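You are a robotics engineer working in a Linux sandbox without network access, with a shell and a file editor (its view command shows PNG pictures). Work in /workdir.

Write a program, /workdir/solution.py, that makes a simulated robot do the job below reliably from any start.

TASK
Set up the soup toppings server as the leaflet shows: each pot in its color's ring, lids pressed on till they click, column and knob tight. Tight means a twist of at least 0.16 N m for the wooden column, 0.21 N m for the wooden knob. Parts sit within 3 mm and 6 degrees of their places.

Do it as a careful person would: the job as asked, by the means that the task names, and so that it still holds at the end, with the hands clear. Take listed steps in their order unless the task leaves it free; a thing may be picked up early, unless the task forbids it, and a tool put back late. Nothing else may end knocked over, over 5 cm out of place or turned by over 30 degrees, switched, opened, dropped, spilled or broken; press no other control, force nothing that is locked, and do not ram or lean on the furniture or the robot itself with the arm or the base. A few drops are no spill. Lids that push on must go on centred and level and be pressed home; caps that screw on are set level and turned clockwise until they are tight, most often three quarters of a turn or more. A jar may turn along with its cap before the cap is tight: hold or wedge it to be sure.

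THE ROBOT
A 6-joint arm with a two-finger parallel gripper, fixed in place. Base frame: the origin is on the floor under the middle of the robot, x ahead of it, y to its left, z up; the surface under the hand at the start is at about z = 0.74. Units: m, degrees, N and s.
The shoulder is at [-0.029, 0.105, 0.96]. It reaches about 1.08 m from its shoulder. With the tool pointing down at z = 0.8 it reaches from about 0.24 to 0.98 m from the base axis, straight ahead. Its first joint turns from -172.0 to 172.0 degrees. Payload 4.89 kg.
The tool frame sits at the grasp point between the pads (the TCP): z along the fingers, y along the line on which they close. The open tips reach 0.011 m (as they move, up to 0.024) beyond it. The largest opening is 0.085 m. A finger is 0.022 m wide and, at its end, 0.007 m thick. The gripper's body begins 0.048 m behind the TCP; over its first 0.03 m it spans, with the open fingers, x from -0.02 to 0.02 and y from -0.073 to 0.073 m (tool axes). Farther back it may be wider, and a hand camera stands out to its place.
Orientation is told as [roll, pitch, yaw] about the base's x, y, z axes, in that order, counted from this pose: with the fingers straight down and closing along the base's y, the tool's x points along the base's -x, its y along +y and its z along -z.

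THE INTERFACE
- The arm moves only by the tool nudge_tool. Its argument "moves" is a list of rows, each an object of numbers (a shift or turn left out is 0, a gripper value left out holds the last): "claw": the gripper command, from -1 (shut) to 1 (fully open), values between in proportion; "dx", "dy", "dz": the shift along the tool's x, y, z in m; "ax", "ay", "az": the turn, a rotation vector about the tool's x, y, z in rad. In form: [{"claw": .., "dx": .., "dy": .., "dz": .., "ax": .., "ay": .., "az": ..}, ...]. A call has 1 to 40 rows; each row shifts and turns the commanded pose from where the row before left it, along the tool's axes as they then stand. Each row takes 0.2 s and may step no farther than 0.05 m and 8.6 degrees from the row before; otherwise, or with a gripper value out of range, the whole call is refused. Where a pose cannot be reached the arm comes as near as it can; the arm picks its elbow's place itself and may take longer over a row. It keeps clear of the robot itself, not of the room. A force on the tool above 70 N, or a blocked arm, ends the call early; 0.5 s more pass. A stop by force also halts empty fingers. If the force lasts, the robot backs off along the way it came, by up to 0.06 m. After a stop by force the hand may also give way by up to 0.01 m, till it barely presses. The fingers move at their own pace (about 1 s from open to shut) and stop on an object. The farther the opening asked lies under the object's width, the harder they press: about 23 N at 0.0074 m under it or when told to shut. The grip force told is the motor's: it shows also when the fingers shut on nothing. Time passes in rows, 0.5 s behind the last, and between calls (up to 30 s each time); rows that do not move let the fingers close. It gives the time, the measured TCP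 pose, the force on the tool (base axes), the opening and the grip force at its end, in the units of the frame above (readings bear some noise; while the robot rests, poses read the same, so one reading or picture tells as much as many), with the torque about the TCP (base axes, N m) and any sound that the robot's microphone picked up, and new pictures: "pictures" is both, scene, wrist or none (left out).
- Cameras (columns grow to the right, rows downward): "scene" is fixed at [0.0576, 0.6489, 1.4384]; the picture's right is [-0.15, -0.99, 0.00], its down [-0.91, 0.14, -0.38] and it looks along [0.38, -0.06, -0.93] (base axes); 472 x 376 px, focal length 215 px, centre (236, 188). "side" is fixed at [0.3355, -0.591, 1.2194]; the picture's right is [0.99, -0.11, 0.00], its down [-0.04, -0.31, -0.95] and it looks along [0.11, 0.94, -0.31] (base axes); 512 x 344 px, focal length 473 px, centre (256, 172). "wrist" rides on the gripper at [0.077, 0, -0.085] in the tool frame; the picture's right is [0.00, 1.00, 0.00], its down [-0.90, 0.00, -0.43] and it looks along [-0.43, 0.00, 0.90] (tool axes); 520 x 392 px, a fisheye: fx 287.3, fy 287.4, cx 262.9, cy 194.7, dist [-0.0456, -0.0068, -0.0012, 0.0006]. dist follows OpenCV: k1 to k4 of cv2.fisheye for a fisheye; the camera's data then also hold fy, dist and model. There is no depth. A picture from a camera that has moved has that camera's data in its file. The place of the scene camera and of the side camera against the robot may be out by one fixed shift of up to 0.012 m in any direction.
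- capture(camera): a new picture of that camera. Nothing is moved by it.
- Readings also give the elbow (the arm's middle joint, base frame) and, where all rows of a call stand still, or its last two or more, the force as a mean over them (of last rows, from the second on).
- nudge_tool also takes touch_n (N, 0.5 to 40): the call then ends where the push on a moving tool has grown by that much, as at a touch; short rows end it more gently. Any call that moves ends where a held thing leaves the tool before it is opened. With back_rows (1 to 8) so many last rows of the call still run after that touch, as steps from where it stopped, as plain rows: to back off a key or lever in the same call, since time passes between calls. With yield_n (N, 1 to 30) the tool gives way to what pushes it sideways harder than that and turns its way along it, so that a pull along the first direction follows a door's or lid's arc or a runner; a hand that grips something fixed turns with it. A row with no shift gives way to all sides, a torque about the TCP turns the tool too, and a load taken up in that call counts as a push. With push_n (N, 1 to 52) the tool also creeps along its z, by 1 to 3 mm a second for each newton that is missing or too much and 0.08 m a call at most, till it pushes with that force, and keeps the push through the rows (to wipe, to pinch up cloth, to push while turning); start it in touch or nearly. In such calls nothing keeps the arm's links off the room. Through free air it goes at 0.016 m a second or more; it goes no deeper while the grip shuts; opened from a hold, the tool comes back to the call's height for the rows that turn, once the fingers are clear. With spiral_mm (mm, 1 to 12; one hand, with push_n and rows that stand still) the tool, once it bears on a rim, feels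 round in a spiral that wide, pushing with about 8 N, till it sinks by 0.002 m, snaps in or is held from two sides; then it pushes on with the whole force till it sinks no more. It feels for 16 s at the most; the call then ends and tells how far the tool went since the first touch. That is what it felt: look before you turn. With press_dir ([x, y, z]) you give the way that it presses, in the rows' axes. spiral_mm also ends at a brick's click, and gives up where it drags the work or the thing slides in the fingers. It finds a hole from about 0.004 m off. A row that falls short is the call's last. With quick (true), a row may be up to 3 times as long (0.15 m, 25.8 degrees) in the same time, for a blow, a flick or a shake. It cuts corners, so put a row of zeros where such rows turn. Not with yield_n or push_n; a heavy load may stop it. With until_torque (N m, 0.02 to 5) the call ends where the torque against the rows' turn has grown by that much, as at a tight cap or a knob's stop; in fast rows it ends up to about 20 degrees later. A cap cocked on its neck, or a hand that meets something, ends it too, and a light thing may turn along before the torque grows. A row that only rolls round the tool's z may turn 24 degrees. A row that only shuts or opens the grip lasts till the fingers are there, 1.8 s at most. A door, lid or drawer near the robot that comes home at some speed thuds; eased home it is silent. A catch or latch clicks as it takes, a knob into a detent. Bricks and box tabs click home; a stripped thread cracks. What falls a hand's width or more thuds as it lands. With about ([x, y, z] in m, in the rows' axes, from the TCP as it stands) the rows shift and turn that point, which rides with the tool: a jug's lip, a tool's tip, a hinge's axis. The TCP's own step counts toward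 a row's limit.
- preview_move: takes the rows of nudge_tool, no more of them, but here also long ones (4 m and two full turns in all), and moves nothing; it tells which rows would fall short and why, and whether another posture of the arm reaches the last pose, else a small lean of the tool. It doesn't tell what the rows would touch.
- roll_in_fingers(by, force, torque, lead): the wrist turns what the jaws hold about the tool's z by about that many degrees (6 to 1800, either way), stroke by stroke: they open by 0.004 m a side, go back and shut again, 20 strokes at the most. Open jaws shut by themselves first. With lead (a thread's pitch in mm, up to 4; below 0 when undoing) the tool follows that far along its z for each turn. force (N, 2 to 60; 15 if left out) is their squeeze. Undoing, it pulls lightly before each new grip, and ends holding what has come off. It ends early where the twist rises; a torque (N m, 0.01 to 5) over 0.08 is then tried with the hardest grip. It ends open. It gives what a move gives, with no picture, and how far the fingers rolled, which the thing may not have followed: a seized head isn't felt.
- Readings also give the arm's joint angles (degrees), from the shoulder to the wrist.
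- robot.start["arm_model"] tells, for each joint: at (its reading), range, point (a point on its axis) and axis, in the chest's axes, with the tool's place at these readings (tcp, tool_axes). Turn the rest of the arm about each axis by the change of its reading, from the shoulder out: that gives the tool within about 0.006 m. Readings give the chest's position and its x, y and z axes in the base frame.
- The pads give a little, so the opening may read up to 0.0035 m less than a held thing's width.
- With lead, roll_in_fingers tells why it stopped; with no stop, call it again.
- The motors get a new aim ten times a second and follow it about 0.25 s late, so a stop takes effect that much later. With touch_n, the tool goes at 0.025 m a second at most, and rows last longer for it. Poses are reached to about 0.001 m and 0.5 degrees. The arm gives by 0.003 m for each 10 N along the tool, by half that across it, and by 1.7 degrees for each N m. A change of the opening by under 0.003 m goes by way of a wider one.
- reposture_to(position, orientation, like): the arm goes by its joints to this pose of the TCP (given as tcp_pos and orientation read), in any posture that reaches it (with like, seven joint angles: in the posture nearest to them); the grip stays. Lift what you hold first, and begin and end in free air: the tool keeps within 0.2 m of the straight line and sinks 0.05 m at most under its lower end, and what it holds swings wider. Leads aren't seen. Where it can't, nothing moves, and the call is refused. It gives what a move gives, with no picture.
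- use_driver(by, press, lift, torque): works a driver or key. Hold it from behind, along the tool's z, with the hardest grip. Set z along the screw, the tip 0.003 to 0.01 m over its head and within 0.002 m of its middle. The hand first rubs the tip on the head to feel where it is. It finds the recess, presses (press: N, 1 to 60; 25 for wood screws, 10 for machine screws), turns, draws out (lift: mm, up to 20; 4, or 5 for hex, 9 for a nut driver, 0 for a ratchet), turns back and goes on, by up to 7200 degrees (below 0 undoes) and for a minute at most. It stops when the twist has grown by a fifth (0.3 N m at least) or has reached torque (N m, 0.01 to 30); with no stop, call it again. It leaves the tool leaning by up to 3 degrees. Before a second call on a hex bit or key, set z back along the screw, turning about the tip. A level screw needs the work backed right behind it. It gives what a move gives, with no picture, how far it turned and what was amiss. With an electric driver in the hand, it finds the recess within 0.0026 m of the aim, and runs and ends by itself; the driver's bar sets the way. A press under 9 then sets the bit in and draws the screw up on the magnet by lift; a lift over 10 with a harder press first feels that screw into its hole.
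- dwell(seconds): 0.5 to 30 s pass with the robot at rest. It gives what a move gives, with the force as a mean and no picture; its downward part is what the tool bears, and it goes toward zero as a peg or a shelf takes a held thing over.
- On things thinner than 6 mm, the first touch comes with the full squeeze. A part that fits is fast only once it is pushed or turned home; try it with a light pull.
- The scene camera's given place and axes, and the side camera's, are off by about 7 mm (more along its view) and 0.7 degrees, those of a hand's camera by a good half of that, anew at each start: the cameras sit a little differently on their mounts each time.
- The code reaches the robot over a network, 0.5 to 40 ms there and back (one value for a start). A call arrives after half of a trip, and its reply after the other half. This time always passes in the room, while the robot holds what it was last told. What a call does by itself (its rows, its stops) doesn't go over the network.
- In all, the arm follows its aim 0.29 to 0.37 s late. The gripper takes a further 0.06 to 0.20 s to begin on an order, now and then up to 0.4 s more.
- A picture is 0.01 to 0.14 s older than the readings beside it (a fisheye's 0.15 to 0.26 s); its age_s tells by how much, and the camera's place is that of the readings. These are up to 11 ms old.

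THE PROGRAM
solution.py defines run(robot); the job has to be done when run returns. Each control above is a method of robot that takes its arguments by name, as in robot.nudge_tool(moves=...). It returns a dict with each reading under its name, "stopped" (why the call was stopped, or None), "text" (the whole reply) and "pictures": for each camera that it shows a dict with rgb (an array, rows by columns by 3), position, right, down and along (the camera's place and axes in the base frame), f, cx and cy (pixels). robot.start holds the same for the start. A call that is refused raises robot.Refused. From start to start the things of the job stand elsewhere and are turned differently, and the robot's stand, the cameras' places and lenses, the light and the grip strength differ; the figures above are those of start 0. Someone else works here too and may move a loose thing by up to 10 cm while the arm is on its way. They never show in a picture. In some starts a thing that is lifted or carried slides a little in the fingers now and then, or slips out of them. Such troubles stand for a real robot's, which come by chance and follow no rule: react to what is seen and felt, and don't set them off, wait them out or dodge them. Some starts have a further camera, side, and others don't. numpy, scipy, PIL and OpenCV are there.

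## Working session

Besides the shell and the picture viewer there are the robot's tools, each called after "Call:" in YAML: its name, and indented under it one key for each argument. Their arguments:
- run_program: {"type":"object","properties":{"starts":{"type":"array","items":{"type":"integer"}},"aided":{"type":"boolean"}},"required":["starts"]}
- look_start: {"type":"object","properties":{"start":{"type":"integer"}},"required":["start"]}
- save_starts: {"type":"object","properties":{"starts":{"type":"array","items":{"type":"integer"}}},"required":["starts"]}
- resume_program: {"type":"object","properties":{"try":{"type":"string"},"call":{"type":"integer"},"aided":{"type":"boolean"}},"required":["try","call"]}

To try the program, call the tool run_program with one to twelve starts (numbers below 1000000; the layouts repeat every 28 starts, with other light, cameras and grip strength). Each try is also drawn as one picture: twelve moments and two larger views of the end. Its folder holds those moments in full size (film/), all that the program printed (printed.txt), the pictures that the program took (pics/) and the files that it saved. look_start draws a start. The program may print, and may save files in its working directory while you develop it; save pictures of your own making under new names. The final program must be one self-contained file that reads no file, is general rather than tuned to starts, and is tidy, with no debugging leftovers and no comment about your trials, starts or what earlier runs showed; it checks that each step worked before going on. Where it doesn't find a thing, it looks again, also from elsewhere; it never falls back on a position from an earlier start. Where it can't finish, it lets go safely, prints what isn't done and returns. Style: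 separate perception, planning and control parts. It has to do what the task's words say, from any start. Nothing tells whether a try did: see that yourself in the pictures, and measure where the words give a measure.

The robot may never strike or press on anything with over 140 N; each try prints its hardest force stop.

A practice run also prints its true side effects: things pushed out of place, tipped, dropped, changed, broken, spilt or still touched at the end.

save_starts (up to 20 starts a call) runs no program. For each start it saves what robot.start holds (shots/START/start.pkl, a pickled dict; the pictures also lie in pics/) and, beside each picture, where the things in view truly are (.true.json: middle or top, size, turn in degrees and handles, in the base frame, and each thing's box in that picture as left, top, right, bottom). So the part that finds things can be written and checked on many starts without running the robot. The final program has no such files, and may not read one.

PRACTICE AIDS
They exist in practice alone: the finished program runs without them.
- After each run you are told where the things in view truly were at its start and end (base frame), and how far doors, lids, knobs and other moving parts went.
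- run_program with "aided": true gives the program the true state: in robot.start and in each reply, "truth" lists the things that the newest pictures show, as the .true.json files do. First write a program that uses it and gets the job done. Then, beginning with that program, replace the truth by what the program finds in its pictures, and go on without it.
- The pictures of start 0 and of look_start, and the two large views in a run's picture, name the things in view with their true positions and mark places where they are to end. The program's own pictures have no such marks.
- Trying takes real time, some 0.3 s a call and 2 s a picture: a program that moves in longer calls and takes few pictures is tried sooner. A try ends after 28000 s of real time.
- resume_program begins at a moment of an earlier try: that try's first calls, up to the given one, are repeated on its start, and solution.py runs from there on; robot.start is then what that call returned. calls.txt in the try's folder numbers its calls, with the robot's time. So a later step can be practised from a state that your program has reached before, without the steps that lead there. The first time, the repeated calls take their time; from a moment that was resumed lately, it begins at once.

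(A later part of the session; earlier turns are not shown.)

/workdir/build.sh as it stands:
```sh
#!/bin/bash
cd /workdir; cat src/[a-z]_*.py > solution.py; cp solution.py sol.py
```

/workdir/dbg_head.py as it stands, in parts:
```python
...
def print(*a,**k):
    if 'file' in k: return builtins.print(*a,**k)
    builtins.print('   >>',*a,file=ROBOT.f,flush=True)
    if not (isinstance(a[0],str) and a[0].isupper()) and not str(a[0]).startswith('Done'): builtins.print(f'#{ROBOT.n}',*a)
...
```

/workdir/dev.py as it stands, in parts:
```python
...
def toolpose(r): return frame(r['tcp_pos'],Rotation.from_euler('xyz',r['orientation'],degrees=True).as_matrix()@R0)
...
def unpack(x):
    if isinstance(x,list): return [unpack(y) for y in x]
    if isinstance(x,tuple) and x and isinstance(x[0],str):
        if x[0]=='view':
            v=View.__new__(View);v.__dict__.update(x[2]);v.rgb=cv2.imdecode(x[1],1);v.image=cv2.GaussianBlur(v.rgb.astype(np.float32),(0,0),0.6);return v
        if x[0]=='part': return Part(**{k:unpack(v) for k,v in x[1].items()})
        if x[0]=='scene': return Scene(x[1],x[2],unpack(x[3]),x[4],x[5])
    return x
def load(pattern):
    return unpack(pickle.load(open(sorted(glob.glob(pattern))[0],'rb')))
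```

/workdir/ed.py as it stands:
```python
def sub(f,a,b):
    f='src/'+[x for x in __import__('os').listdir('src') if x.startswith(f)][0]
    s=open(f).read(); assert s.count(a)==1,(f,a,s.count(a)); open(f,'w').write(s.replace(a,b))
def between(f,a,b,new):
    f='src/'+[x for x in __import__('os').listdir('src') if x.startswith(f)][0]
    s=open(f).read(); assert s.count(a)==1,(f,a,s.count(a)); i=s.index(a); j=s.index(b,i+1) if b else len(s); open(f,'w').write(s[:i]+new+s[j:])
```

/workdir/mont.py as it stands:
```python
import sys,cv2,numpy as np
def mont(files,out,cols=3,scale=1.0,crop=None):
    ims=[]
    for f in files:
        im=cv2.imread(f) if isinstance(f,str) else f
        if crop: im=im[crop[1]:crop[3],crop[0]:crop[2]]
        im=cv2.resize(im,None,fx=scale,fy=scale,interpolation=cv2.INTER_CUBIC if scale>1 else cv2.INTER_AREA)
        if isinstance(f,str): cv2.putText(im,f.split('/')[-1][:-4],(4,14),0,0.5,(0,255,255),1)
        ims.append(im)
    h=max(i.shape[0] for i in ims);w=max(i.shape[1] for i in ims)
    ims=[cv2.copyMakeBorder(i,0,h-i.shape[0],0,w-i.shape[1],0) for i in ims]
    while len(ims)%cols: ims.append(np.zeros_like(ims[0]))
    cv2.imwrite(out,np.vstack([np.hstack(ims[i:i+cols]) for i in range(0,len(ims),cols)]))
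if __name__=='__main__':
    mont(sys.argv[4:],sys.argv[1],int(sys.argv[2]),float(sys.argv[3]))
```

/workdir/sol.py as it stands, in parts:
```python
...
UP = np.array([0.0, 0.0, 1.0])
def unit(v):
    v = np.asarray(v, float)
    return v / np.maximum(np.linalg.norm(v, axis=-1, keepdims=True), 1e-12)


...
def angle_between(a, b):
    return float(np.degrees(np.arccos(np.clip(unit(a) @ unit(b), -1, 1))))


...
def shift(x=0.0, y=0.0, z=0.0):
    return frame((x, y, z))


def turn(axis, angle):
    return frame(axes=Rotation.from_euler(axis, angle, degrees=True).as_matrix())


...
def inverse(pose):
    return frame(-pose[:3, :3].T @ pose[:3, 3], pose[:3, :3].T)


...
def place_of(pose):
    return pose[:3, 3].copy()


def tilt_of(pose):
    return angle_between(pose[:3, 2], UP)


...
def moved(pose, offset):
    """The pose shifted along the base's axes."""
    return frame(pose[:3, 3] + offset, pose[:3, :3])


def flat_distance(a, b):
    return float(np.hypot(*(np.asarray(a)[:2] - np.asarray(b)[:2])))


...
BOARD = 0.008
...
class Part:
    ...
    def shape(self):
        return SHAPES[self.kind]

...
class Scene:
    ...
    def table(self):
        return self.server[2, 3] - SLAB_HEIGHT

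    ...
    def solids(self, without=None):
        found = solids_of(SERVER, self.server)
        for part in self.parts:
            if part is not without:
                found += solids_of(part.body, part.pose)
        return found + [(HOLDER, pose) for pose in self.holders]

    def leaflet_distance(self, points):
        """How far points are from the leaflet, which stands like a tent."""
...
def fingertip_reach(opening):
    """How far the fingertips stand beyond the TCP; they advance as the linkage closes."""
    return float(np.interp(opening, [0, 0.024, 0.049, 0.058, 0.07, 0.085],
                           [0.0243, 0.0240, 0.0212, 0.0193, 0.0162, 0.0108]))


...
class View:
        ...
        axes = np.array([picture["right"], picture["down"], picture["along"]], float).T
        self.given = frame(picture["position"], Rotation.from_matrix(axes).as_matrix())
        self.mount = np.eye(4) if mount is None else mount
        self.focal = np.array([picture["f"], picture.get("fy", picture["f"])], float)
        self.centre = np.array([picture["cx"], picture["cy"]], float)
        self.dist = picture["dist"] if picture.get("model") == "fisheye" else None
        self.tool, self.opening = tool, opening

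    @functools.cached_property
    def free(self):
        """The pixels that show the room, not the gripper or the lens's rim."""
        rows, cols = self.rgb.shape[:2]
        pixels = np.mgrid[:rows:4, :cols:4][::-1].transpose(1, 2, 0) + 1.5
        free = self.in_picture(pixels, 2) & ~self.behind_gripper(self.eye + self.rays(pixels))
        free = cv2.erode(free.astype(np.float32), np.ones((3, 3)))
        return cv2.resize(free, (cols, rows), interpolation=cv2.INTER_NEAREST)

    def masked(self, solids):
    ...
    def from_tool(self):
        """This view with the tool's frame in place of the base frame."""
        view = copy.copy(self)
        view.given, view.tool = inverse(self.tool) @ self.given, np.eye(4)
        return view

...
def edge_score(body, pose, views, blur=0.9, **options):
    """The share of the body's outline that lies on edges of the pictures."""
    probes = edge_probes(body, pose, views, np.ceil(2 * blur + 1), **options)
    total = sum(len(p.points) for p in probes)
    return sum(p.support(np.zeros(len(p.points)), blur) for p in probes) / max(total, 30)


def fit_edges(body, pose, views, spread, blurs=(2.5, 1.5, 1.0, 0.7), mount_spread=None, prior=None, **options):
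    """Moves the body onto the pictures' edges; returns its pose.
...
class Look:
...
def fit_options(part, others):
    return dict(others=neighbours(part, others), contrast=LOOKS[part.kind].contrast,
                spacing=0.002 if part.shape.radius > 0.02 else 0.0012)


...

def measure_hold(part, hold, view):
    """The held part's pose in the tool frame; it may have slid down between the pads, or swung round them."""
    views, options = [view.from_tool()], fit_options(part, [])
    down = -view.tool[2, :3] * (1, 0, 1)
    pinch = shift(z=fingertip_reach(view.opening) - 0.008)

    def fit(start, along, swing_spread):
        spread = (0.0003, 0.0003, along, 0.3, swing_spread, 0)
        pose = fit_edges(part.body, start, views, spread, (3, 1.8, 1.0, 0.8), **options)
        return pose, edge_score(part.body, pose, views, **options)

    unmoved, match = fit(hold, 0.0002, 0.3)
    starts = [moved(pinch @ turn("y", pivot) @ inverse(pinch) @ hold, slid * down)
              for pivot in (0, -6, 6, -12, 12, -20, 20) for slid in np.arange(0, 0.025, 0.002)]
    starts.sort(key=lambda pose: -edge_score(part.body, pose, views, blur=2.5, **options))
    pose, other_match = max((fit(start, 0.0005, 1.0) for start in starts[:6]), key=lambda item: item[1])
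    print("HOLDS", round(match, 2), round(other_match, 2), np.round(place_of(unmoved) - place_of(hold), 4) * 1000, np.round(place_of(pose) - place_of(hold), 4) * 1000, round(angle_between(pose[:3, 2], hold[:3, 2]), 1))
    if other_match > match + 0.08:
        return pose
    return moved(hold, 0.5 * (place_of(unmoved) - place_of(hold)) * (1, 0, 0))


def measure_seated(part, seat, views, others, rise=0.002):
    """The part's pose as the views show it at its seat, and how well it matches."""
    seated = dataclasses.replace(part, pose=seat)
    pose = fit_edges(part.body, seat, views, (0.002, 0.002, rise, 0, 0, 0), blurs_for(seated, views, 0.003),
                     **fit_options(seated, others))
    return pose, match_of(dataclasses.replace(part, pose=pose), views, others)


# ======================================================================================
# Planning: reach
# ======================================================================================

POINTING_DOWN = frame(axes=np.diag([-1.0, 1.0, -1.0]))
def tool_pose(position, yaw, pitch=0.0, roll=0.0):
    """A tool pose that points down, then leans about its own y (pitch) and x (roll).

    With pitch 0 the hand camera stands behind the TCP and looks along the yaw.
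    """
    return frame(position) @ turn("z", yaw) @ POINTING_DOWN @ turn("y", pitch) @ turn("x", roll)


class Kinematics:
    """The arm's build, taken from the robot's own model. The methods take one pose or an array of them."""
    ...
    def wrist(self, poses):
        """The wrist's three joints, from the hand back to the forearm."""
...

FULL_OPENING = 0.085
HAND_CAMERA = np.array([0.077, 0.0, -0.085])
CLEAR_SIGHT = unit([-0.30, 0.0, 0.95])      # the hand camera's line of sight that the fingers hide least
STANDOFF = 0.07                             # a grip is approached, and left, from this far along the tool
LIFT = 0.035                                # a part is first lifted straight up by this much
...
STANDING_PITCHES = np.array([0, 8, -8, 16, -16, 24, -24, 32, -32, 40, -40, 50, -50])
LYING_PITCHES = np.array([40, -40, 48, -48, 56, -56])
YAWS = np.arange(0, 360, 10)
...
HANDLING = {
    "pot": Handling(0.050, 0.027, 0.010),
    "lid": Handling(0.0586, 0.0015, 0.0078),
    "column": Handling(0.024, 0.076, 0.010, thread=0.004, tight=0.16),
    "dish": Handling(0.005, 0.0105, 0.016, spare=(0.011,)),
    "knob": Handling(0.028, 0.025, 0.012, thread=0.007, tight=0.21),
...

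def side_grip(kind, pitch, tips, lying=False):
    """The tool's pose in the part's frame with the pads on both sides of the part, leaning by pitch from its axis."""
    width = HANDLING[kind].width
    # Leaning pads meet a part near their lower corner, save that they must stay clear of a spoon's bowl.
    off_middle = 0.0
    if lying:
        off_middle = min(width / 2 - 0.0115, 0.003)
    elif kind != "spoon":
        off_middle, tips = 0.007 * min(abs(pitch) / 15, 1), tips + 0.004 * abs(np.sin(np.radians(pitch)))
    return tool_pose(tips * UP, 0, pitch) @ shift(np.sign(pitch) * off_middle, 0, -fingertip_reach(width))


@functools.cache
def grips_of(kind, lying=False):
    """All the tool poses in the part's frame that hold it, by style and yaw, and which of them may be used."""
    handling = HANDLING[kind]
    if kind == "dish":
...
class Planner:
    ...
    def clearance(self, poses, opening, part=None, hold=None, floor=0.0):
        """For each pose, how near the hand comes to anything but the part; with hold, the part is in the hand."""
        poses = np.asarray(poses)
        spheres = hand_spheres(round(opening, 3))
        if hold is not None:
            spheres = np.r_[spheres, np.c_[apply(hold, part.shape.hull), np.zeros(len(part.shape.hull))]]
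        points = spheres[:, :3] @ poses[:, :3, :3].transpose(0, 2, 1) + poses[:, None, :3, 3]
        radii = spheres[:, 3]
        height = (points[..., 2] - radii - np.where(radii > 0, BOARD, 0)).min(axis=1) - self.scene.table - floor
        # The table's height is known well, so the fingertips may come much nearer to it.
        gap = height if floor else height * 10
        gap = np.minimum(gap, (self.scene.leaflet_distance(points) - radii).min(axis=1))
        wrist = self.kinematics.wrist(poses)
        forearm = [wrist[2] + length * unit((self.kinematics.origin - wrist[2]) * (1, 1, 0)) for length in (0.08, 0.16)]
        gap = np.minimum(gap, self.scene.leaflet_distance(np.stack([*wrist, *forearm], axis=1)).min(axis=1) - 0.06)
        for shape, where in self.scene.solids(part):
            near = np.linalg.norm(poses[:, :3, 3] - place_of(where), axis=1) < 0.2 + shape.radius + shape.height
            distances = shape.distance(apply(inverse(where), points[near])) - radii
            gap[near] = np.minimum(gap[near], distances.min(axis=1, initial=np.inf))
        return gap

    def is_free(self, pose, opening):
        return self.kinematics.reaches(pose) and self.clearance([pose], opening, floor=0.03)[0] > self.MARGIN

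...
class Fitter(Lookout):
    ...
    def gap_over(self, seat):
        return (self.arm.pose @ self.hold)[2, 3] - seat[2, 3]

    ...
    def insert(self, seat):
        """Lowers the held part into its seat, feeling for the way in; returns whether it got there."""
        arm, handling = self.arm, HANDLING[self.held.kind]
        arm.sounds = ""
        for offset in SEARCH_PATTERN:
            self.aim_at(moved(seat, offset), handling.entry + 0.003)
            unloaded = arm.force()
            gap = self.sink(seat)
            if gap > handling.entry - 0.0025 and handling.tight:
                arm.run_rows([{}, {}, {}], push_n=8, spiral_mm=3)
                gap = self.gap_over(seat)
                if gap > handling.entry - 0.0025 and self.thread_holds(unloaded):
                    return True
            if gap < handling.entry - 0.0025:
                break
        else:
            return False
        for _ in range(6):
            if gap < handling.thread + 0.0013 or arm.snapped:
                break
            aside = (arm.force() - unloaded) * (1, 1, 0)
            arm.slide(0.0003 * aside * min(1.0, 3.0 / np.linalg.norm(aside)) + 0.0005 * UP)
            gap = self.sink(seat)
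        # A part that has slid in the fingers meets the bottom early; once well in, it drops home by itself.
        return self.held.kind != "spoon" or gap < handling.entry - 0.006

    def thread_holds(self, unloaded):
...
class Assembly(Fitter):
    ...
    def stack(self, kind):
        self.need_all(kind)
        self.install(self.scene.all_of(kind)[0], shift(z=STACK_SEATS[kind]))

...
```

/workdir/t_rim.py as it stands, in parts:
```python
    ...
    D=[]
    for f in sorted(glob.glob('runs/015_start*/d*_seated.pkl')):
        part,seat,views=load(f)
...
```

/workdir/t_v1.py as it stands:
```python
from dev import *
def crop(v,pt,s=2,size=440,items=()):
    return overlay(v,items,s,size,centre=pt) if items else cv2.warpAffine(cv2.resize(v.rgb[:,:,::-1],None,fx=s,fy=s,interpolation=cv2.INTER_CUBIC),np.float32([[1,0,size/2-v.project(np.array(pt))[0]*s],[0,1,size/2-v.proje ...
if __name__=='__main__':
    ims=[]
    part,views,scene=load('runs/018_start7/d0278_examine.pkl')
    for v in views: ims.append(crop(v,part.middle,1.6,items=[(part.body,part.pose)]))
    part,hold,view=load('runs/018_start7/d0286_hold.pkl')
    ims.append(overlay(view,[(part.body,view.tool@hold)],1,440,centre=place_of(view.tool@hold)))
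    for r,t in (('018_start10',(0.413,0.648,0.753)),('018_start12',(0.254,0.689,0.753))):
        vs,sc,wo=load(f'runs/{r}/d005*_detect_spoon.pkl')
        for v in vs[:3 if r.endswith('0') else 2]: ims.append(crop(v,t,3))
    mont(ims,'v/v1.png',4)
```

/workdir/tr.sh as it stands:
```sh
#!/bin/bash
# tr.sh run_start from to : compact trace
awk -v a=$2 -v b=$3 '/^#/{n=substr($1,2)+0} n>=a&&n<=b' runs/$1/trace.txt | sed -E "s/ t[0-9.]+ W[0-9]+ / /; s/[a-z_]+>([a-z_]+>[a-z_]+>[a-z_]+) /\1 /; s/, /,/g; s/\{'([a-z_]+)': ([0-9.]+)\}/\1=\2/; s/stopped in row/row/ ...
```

```bash
cd /workdir; cat t_v2.py t_v3.py; grep -h -A1 "HOLDS" runs/01[5678]_start*/trace.txt | grep -B1 "HOLD dish" | grep -v "^--" | cut -c1-150
```

```text
from dev import *
ims=[]
for f in ['runs/018_start7/d0286_hold.pkl']+sorted(glob.glob('runs/01[5-7]_start*/d*_hold.pkl')):
    raw=pickle.load(open(f,'rb'))
    if raw[0][1]['kind']!='dish': continue
    part,hold,view=unpack(raw); vs=[view.from_tool()]
    best=None
    pinch=shift(z=0.018)
    for rx in (-12,-6,0,6,12):
      for ry in (-10,0,10):
        st=pinch@turn('x',rx)@turn('y',ry)@inverse(pinch)@hold
        p=fit_edges(part.body,st,vs,(.004,.004,.004,5,5,5),(6,4,2.5,1.5,1,.8),spacing=.002)
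        m=edge_score(part.body,p,vs,spacing=.002)
        if best is None or m>best[0]: best=m,p
    m,p=best
    r=np.degrees(Rotation.from_matrix(swing(hold[:3,2],p[:3,2])).as_rotvec())
    print(f[5:22],f'{edge_score(part.body,hold,vs,spacing=.002):.2f} {m:.2f}',np.round((place_of(p)-place_of(hold))*1000,1),np.round(r,1),'world',np.round(view.tool[:3,:3]@(place_of(p)-place_of(hold))*1000,1),'w',view.opening, np.round(place_of(hold)*1000))
    ims.append(overlay(view,[(part.body,view.tool@p)],1.6,440,centre=place_of(view.tool@hold)))
mont(ims[:4],'v/v1.png',4)
from t_v1 import *
ims=[]
for f in ('runs/018_start4/d0087_examine.pkl','runs/018_start4/d0107_examine.pkl'):
    part,views,scene=load(f)
    for v in views: ims.append(crop(v,part.middle,2.5))
vs,sc,wo=load(sorted(glob.glob('runs/018_start4/d*_detect_pot.pkl'))[-1])
t=np.array([-0.014,0.576,0.765])
vs=sorted([v for v in vs if v.shows(t)],key=lambda v:np.linalg.norm(v.eye-t)); print(len(vs))
for v in vs[:2]: ims.append(crop(v,t,2.5))
vs,sc,wo=load(sorted(glob.glob('runs/018_start14/d*_detect_column.pkl'))[-1])
for v in vs[:2]: ims.append(crop(v,(.68,.35,.76),2))
mont(ims,'v/v1.png',4)
   >> HOLDS 0.05 0.24 [ 0.  0. -0.] [-0.2 -0.1 17.3] 0.5
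   >> HOLD dish [-0.2 -0.1 17.3] 0.5
```

```bash
cd /workdir; ./build.sh; time python3 - < t_v2.py
```

```text
018_start7/d0286_ 0.05 0.47 [-1.5  5.7  9.1] [-6.2 -1.4  1.1] world [ -0.6   1.6 -10.7] w 0.0045 [  0. -23.  56.]
015_start2/d0159_ 0.11 0.71 [ 0.5 -1.5  0.6] [ 1.6 -0.4 -0.3] world [ 0.4 -0.9 -1.4] w 0.0044 [-1. 23. 57.]
015_start2/d0222_ 0.14 0.77 [-3.4 -1.3 -0.8] [0.2 1.9 1.6] world [ 3.1  2.  -0.3] w 0.0037 [ 4. 24. 58.]
015_start21/d0134 0.13 0.64 [-0.3  1.   1.6] [-0.8 -0.6  0.5] world [ 0.4  0.1 -1.9] w 0.005 [ -0. -23.  57.]
015_start21/d0207 0.30 0.71 [-0.3  1.   1.1] [-0.8  0.  -0. ] world [ 0.3  0.2 -1.5] w 0.0048 [  0. -23.  56.]
015_start21/d0274 0.18 0.68 [-0.8  0.9  1.6] [-1.  -1.3  1. ] world [ 0.8  0.1 -1.8] w 0.0049 [ -0. -23.  56.]
015_start21/d0346 0.09 0.72 [-4.1  0.8  0.1] [-2.6  0.1 -0.1] world [ 3.4  2.3 -0.6] w 0.0049 [  3. -23.  57.]
015_start21/d0416 0.19 0.70 [-0.5  1.4  1.1] [-0.9 -0.2  0.1] world [ 0.3  0.6 -1.8] w 0.0049 [  1. -23.  55.]
015_start21/d0448 0.17 0.69 [-1.   0.9  2. ] [-0.8 -1.   0.8] world [ 1.1 -0.  -2.1] w 0.005 [ -0. -23.  56.]
015_start7/d0117_ 0.17 0.59 [-0.4  1.2  0.3] [-0.9 -0.5  0.4] world [-0.5  0.7 -1. ] w 0.0047 [  0. -23.  56.]
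015_start8/d0147_ 0.10 0.60 [0.8 1.5 1. ] [-0.8  0.6 -0.5] world [-1.  -0.4 -1.7] w 0.0048 [ -0. -23.  56.]
015_start9/d0152_ 0.42 0.65 [ 0.3 -0.9  0.4] [0.9 0.4 0.3] world [-0.1 -0.5 -0.9] w 0.0045 [ 0. 23. 56.]
016_start13/d0126 0.31 0.75 [-0.3 -0.9  0.3] [ 1.  -0.6 -0.5] world [ 0.5 -0.4 -0.8] w 0.005 [-0. 23. 56.]
016_start14/d0120 0.19 0.68 [-0.8 -0.8 -0.5] [ 1.2 -0.  -0. ] world [ 1.2 -0.3 -0.1] w 0.0047 [ 1. 23. 56.]
016_start2/d0116_ 0.20 0.74 [ 0.1 -1.4  0.3] [ 1.6 -0.1 -0.1] world [ 0.7 -0.6 -1.1] w 0.0039 [ 0. 23. 56.]
016_start21/d0122 0.11 0.66 [0.5 1.6 1.7] [-1.2  0.2 -0.1] world [-0.4 -0.3 -2.3] w 0.0049 [ -0. -23.  56.]
017_start13/d0449 0.29 0.73 [-0.  -1.4  0.6] [1.2 0.3 0.2] world [ 0.2 -0.7 -1.3] w 0.0039 [-0. 23. 56.]
017_start20/d0505 0.31 0.46 [-1.3 -0.4  0.2] [ 0.6 -1.  -0.8] world [ 1.3 -0.1 -0.4] w 0.0044 [ 0. 23. 56.]
017_start21/d0538 0.17 0.76 [-2.3 -1.2  1.2] [ 1.3 -1.8 -1.4] world [ 2.2  0.9 -1.6] w 0.004 [ 0. 23. 56.]
017_start25/d0441 0.07 0.77 [0.2 1.7 0.8] [-0.8 -0.2  0.2] world [-0.8  0.3 -1.7] w 0.005 [ -0. -23.  56.]
017_start26/d0656 0.08 0.65 [1.3 2.  1.1] [-1.2  1.2 -0.9] world [ 0.8 -1.4 -2.1] w 0.0039 [ -0. -23.  56.]
real	0m14.197s
user	0m14.207s
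sys	0m0.244s
```

```bash
cd /workdir; cat > t_v4.py <<'E'
from dev import *
import re
for f in sorted(glob.glob('runs/01[5-7]_start*/d*_hold.pkl')):
    raw=pickle.load(open(f,'rb'))
    if raw[0][1]['kind']!='dish': continue
    part,hold,view=unpack(raw); vs=[view.from_tool()]
    best=None
    pinch=shift(z=0.018)
    for rx in (-6,0,6):
      for ry in (-10,0,10):
        st=pinch@turn('x',rx)@turn('y',ry)@inverse(pinch)@hold
        p=fit_edges(part.body,st,vs,(.004,.004,.004,5,5,5),(6,4,2.5,1.5,1,.8),spacing=.002)
        m=edge_score(part.body,p,vs,spacing=.002)
        if best is None or m>best[0]: best=m,p
    m,p=best
    d=f.rsplit('/',1)[0]; n=int(f.rsplit('/',1)[1][1:5])
    lines=[l for l in open(d+'/trace.txt') if l.startswith('#') and int(l.split()[0][1:])>n]
    tries=0
    for l in lines:
        if 'insert>force' in l or 'insert>sink' in l: tries+= 'sink' in l
        if 'let_go' in l or 'hover' in l: break
    if 'let_go' not in l: print(f,'no',tries); continue
    k=int(l.split()[0][1:])
    a=re.findall(r'\[([-0-9., ]+)\]',l); tool=toolpose(dict(tcp_pos=eval(a[0]),orientation=eval(a[1])))
    se=[g for g in sorted(glob.glob(d+'/d*_seated.pkl')) if int(g.rsplit('/',1)[1][1:5])>k]
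    if not se: continue
    seat=pickle.load(open(se[0],'rb'))[1]
    print(f[5:22],tries,f'{m:.2f}','nominal',np.round((place_of(tool@hold)-place_of(seat))*1000,1),'free',np.round((place_of(tool@p)-place_of(seat))*1000,1), round(tilt_of(tool@p),1))
E
python3 - < t_v4.py
```

```text
runs/015_start2/d0159_hold.pkl no 13
015_start2/d0222_ 2 0.77 nominal [-3.8 -2.3  0.2] free [-0.6 -0.3 -0. ] 0.8
015_start21/d0134 12 0.64 nominal [1.6 0.7 1.3] free [ 1.9  0.8 -0.6] 2.1
015_start21/d0207 9 0.71 nominal [1.1 1.5 2. ] free [1.3 1.8 0.6] 3.0
runs/015_start21/d0274_hold.pkl no 13
015_start21/d0346 10 0.72 nominal [-2.6 -0.9 -0.1] free [ 0.8  1.5 -0.8] 2.9
015_start21/d0416 2 0.70 nominal [0.6 1.3 1.3] free [ 0.9  1.9 -0.4] 1.3
015_start21/d0448 2 0.69 nominal [-0.4  0.2  1. ] free [ 0.7  0.2 -1.1] 1.3
015_start7/d0117_ 2 0.59 nominal [-0.1  0.4  1.1] free [-0.6  1.1  0. ] 1.1
015_start8/d0147_ 1 0.60 nominal [0.1 0.8 1.3] free [-0.8  0.4 -0.4] 1.0
015_start9/d0152_ 2 0.65 nominal [0.1 0.2 0.6] free [ 0.  -0.3 -0.3] 0.9
016_start13/d0126 3 0.75 nominal [-0.4  0.1  0.5] free [ 0.1 -0.4 -0.2] 1.4
016_start14/d0120 1 0.68 nominal [-0.1  0.6  0.7] free [1.1 0.2 0.6] 1.2
016_start2/d0116_ 1 0.74 nominal [-0.1  0.4  1. ] free [ 0.6 -0.2 -0.1] 1.5
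016_start21/d0122 1 0.66 nominal [-0.7  1.   1.4] free [-1.1  0.7 -0.9] 1.0
017_start13/d0449 3 0.73 nominal [-0.4 -1.   1.1] free [-0.3 -1.7 -0.2] 1.3
017_start20/d0505 3 0.46 nominal [-0.8  0.   0.7] free [ 0.5 -0.1  0.3] 1.6
017_start21/d0538 3 0.76 nominal [-0.7 -0.6  1.9] free [1.4 0.3 0.2] 2.8
017_start25/d0441 1 0.77 nominal [-0.2  0.6  1.2] free [-1.   0.9 -0.5] 0.8
017_start26/d0656 4 0.65 nominal [-1.1  0.   0.9] free [-0.4 -1.3 -1.2] 2.1
```

```bash
cd /workdir; python3 - <<'E'
from ed import *
between('e_','def measure_hold(','def measure_seated(','''def measure_hold(part, hold, view):
    """The held part's pose in the tool frame; it may have slid down between the pads, or swung round them."""
    views, options = [view.from_tool()], fit_options(part, [])
    down = -view.tool[2, :3] * (1, 0, 1)
    pinch = shift(z=fingertip_reach(view.opening) - 0.008)

    def swung(pivot, sag=0.0):
        return pinch @ turn("x", sag) @ turn("y", pivot) @ inverse(pinch) @ hold

    def best_fit(starts, spread, blurs=(3, 1.8, 1.0, 0.8)):
        poses = [fit_edges(part.body, start, views, spread, blurs, **options) for start in starts]
        return max(((pose, edge_score(part.body, pose, views, **options)) for pose in poses), key=lambda fit: fit[1])

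    if part.kind == "dish":
        # It is held by its wall alone, so it may also sag and slide outward.
        starts = [swung(pivot, sag) for pivot in (0, -10, 10) for sag in (0, -6, 6, -12, 12)]
        pose, match = best_fit(starts, (0.004, 0.004, 0.004, 5, 5, 5), (6, 4, 2.5, 1.5, 1.0, 0.8))
        change = place_of(pose) - place_of(hold)
        print("HOLDS", round(match, 2), np.round(change * 1000, 1))
        if match < 0.35:
            return hold
        return pose if np.linalg.norm(change) > 0.0035 else moved(hold, change / 2)
    unmoved, match = best_fit([hold], (0.0003, 0.0003, 0.0002, 0.3, 0.3, 0))
    starts = [moved(swung(pivot), slid * down)
              for pivot in (0, -6, 6, -12, 12, -20, 20) for slid in np.arange(0, 0.025, 0.002)]
    starts.sort(key=lambda pose: -edge_score(part.body, pose, views, blur=2.5, **options))
    pose, other_match = best_fit(starts[:6], (0.0003, 0.0003, 0.0005, 0.3, 1.0, 0))
    print("HOLDS", round(match, 2), round(other_match, 2), np.round(place_of(unmoved) - place_of(hold), 4) * 1000, np.round(place_of(pose) - place_of(hold), 4) * 1000, round(angle_between(pose[:3, 2], hold[:3, 2]), 1))
    if other_match > match + 0.08:
        return pose
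    return moved(hold, 0.5 * (place_of(unmoved) - place_of(hold)) * (1, 0, 0))


''')
E
./tr.sh 018_start7 284 313 170
```

```text
#284 look_from>travel [0.6119,0.4685,0.9386] [-27.5,0.4,131.3] F[-0.6,0.2,-1.5] T[-0.02,0.03,0.05] w0.0045 
#285 look_from>travel [0.3852,0.4614,0.9379] [-37.7,0.2,146.3] F[0.3,0.0,-0.4] T[-0.05,0.01,0.01] w0.0045 
#286 hover>look_from>view [0.3854,0.4614,0.9379] [-37.7,0.2,146.3] F[-0.07,0.24,-0.99] T[-0.02,0.04,-0.01] w0.0045 PIC 
 >> HOLDS 0.05 0.24 [ 0. 0. -0.] [-0.2 -0.1 17.3] 0.5
 >> HOLD dish [-0.2 -0.1 17.3] 0.5
 >> SERVER [ 0.2 -0. 0. ] -0.02 0.61
#287 aim_at>settle touch_n=5 [0.376,0.4507,0.9282] [-38.3,-0.7,147.3] F[-0.7,0.7,-1.2] T[-0.04,0.03,0.03] w0.0045 
#288 aim_at>settle>slide touch_n=5 [0.3773,0.4507,0.9277] [-38.3,-0.7,147.3] F[0.2,0.0,-1.1] T[-0.02,0.04,0.03] w0.0045 
#289 aim_at>settle>slide touch_n=5 [0.3782,0.4515,0.9284] [-38.3,-0.7,147.3] F[-0.2,0.0,-0.7] T[-0.02,0.02,-0.02] w0.0045 
#290 aim_at>settle>slide touch_n=5 [0.3782,0.4506,0.9292] [-38.3,-0.7,147.3] F[0.1,0.0,-2.1] T[-0.04,0.01,-0.01] w0.0045 
#291 bring_in>insert>force seconds=0.8 [0.3782,0.4507,0.9293] [-38.3,-0.7,147.3] F[-0.2,-0.12,-1.32] T[-0.06,0.05,0.0] w0.0045 
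#292 insert>sink>slide touch_n=3.0 [0.3779,0.4502,0.9188] [-38.3,-0.7,147.3] F[-0.7,0.1,0.1] T[-0.04,-0.01,0.0] w0.0039 row 9: touch 
#293 bring_in>insert>force seconds=0.8 [0.3779,0.4502,0.9187] [-38.4,-0.7,147.3] F[0.11,-0.16,0.15] T[0.04,-0.03,-0.04] w0.0039 
#294 bring_in>insert>slide [0.3779,0.4502,0.9187] [-38.4,-0.7,147.3] F[-0.8,-0.6,0.3] T[0.02,-0.01,0.0] w0.0039 
#295 insert>sink>slide touch_n=3.0 [0.3774,0.4495,0.9169] [-38.7,-0.7,147.3] F[0.3,-0.6,0.6] T[0.04,-0.01,0.02] w0.0044 row 4: touch 
#296 bring_in>insert>force seconds=0.8 [0.3784,0.4503,0.9172] [-38.4,-0.5,147.3] F[-0.26,0.04,0.76] T[0.03,0.01,0.02] w0.0044 
#297 bring_in>insert>slide [0.3784,0.4503,0.9173] [-38.3,-0.5,147.3] F[-0.1,0.3,0.6] T[0.03,-0.02,0.03] w0.0044 
#298 insert>sink>slide touch_n=3.0 [0.3781,0.45,0.9169] [-38.3,-0.5,147.3] F[0.9,-0.2,1.0] T[0.02,-0.05,-0.01] w0.0044 row 3: touch 
#299 bring_in>insert>force seconds=0.8 [0.3783,0.4511,0.9174] [-38.3,-0.4,147.2] F[-0.09,-0.58,0.75] T[0.02,-0.01,0.0] w0.0044 
#300 bring_in>insert>slide [0.3783,0.4511,0.9174] [-38.3,-0.5,147.3] F[-0.9,0.4,0.1] T[-0.01,-0.01,0.02] w0.0044 
#301 insert>sink>slide touch_n=3.0 [0.3782,0.451,0.9172] [-38.3,-0.5,147.3] F[-0.5,0.4,0.5] T[0.05,-0.08,0.05] w0.0044 row 3: touch 
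#302 bring_in>insert>force seconds=0.8 [0.3782,0.451,0.9173] [-38.3,-0.5,147.3] F[-0.06,0.13,0.17] T[0.02,-0.02,-0.01] w0.0044 
#303 bring_in>insert>slide [0.3783,0.4509,0.918] [-38.2,-0.5,147.3] F[0.7,0.5,-0.1] T[-0.03,0.02,-0.03] w0.0038 
#304 insert>sink>slide touch_n=3.0 [0.3782,0.4509,0.9173] [-38.5,-0.4,147.3] F[0.3,-0.3,0.2] T[0.0,-0.04,-0.03] w0.0045 row 3: touch 
#305 bring_in>insert>force seconds=0.8 [0.3783,0.4518,0.9176] [-38.5,-0.4,147.3] F[-0.19,-0.41,0.48] T[-0.04,-0.01,-0.01] w0.0038 
#306 bring_in>insert>slide [0.3782,0.4507,0.9175] [-38.6,-0.5,147.3] F[-0.2,0.3,-0.6] T[0.03,-0.01,0.01] w0.0038 
#307 insert>sink>slide touch_n=3.0 [0.378,0.4503,0.9166] [-38.9,-0.4,147.3] F[0.2,-0.1,1.2] T[0.0,0.0,0.01] w0.0042 row 3: touch 
#308 bring_in>insert>force seconds=0.8 [0.3781,0.4503,0.9171] [-38.4,-0.6,147.3] F[0.31,0.27,0.65] T[0.06,-0.08,-0.02] w0.0042 
#309 bring_in>insert>slide [0.378,0.4505,0.9172] [-38.3,-0.7,147.3] F[0.7,0.8,0.7] T[0.04,-0.02,-0.01] w0.0042 
#310 insert>sink>slide touch_n=3.0 [0.3778,0.4502,0.9168] [-38.3,-0.7,147.3] F[0.1,0.6,0.6] T[0.0,-0.01,0.01] w0.0042 row 4: touch 
#311 set_in>let_go>set_opening [0.3787,0.45,0.916] [-38.3,-0.6,147.3] F[-0.09,-0.07,0.61] T[-0.01,0.03,-0.03] w0.012 
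#312 let_go>withdraw [0.355,0.4133,0.9709] [-38.3,-0.7,147.3] F[0.2,0.5,0.1] T[0.0,0.01,-0.02] w0.012 
#313 install>check_seated>view [0.3551,0.4134,0.9708] [-38.3,-0.6,147.3] F[0.12,0.12,0.13] T[-0.01,-0.01,-0.02] w0.012 PIC 
 >> SEATED dish [-1.6 -0.9 -3.7] 0.18
```

```bash
cd /workdir; python3 - <<'E'
from ed import *
sub('m_','''        # A part that has slid in the fingers meets the bottom early; once well in, it drops home by itself.
        return self.held.kind != "spoon" or gap < handling.entry - 0.006
''','''        return gap < handling.thread + 0.003 or arm.snapped or handling.tight > 0 or self.is_well_in(seat)

    def is_well_in(self, seat):
        """Whether the held part, which has met something early, is so far in that it may be let go."""
        entry = HANDLING[self.held.kind].entry
        if self.held.kind == "spoon":
            return self.gap_over(seat) < entry - 0.006
        self.hold = measure_hold(self.held, self.hold, self.arm.view())
        pose = self.arm.pose @ self.hold
        return (self.gap_over(seat) < entry - 0.0025 and tilt_of(pose) < 6
                and flat_distance(place_of(pose), place_of(seat)) < 0.003)
''')
between('h_','def side_grip(','@functools.cache\ndef grips_of','''def side_grip(kind, pitch, tips, lying=False):
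    """The tool's pose in the part's frame with the pads on both sides of the part, leaning by pitch from its axis."""
    width, side = HANDLING[kind].width, np.sign(pitch)
    back = shift(z=-fingertip_reach(width))
    if lying:
        # The pads' lower corner reaches past the part's axis, but not down to the table.
        past = min(width / 2 - 0.0015, 0.008)
        return tool_pose((-side * past, 0, tips + 0.006), 0, pitch) @ shift(-side * PAD_WIDTH / 2) @ back
    if kind == "spoon":
        return tool_pose(tips * UP, 0, pitch) @ back
    # Leaning pads meet a broad part near their lower corner.
    tips += 0.004 * abs(np.sin(np.radians(pitch)))
    return tool_pose(tips * UP, 0, pitch) @ shift(side * 0.007 * min(abs(pitch) / 15, 1)) @ back


''')
sub('h_','FULL_OPENING = 0.085\n','FULL_OPENING = 0.085\nPAD_WIDTH = 0.022\nWRIST_RADIUS = 0.065\n')
sub('h_','LYING_PITCHES = np.array([40, -40, 48, -48, 56, -56])','LYING_PITCHES = np.array([32, -32, 40, -40, 48, -48, 56, -56, 64, 72, 80])')
between('h_','        points = spheres[:, :3] @ poses','        for shape, where in self.scene.solids(part):','''        wrist = self.kinematics.wrist(poses)
        forearm = [wrist[2] + length * unit((self.kinematics.origin - wrist[2]) * (1, 1, 0)) for length in (0.08, 0.16)]
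        hand = spheres[:, :3] @ poses[:, :3, :3].transpose(0, 2, 1) + poses[:, None, :3, 3]
        points = np.concatenate([hand, np.stack([*wrist, *forearm], axis=1)], axis=1)
        radii = np.r_[spheres[:, 3], [WRIST_RADIUS] * 5]
        height = (points[..., 2] - radii - np.where(radii > 0, BOARD, 0)).min(axis=1) - self.scene.table - floor
        # The table's height is known well, so the fingertips may come much nearer to it.
        gap = height if floor else height * 10
        gap = np.minimum(gap, (self.scene.leaflet_distance(points) - radii).min(axis=1))
        low_wrist = wrist[0][:, 2] < self.scene.table + 0.25
''')
sub('h_','''            near = np.linalg.norm(poses[:, :3, 3] - place_of(where), axis=1) < 0.2 + shape.radius + shape.height
''','''            reach = np.where(low_wrist, 0.45, 0.2) + shape.radius + shape.height
            near = np.linalg.norm(poses[:, :3, 3] - place_of(where), axis=1) < reach
''')
E
./build.sh; cat > t_v5.py <<'E'
from t_v1 import *
ims=[]
for r,t in (('018_start10',(0.413,0.648,0.753)),('018_start12',(0.254,0.689,0.753))):
    fs=sorted(glob.glob(f'runs/{r}/d*_detect_spoon.pkl')); print(fs)
    vs,sc,wo=load(f'runs/{r}/d005*_detect_spoon.pkl')
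    for v in vs[:4]: ims.append(crop(v,t,2.2))
mont(ims,'v/v1.png',4)
st=pickle.load(open('shots/0/start.pkl','rb')); k=Kinematics(st); print(k.__dict__)
E
python3 - < t_v5.py
```

```text
['runs/018_start10/d0056_detect_spoon.pkl', 'runs/018_start10/d0068_detect_spoon.pkl']
['runs/018_start12/d0058_detect_spoon.pkl']
{'origin': array([ 0.0602, -0.0001,  0.9601]), 'length': np.float64(0.8169989760081526), 'offset': np.float64(0.133954155358166), 'side': np.float64(0.1269372650774904), 'link': np.float64(0.10005638399584879), 'hand': np.float64(0.24204630999385238), 'roll_limit': np.float64(167.0)}
```

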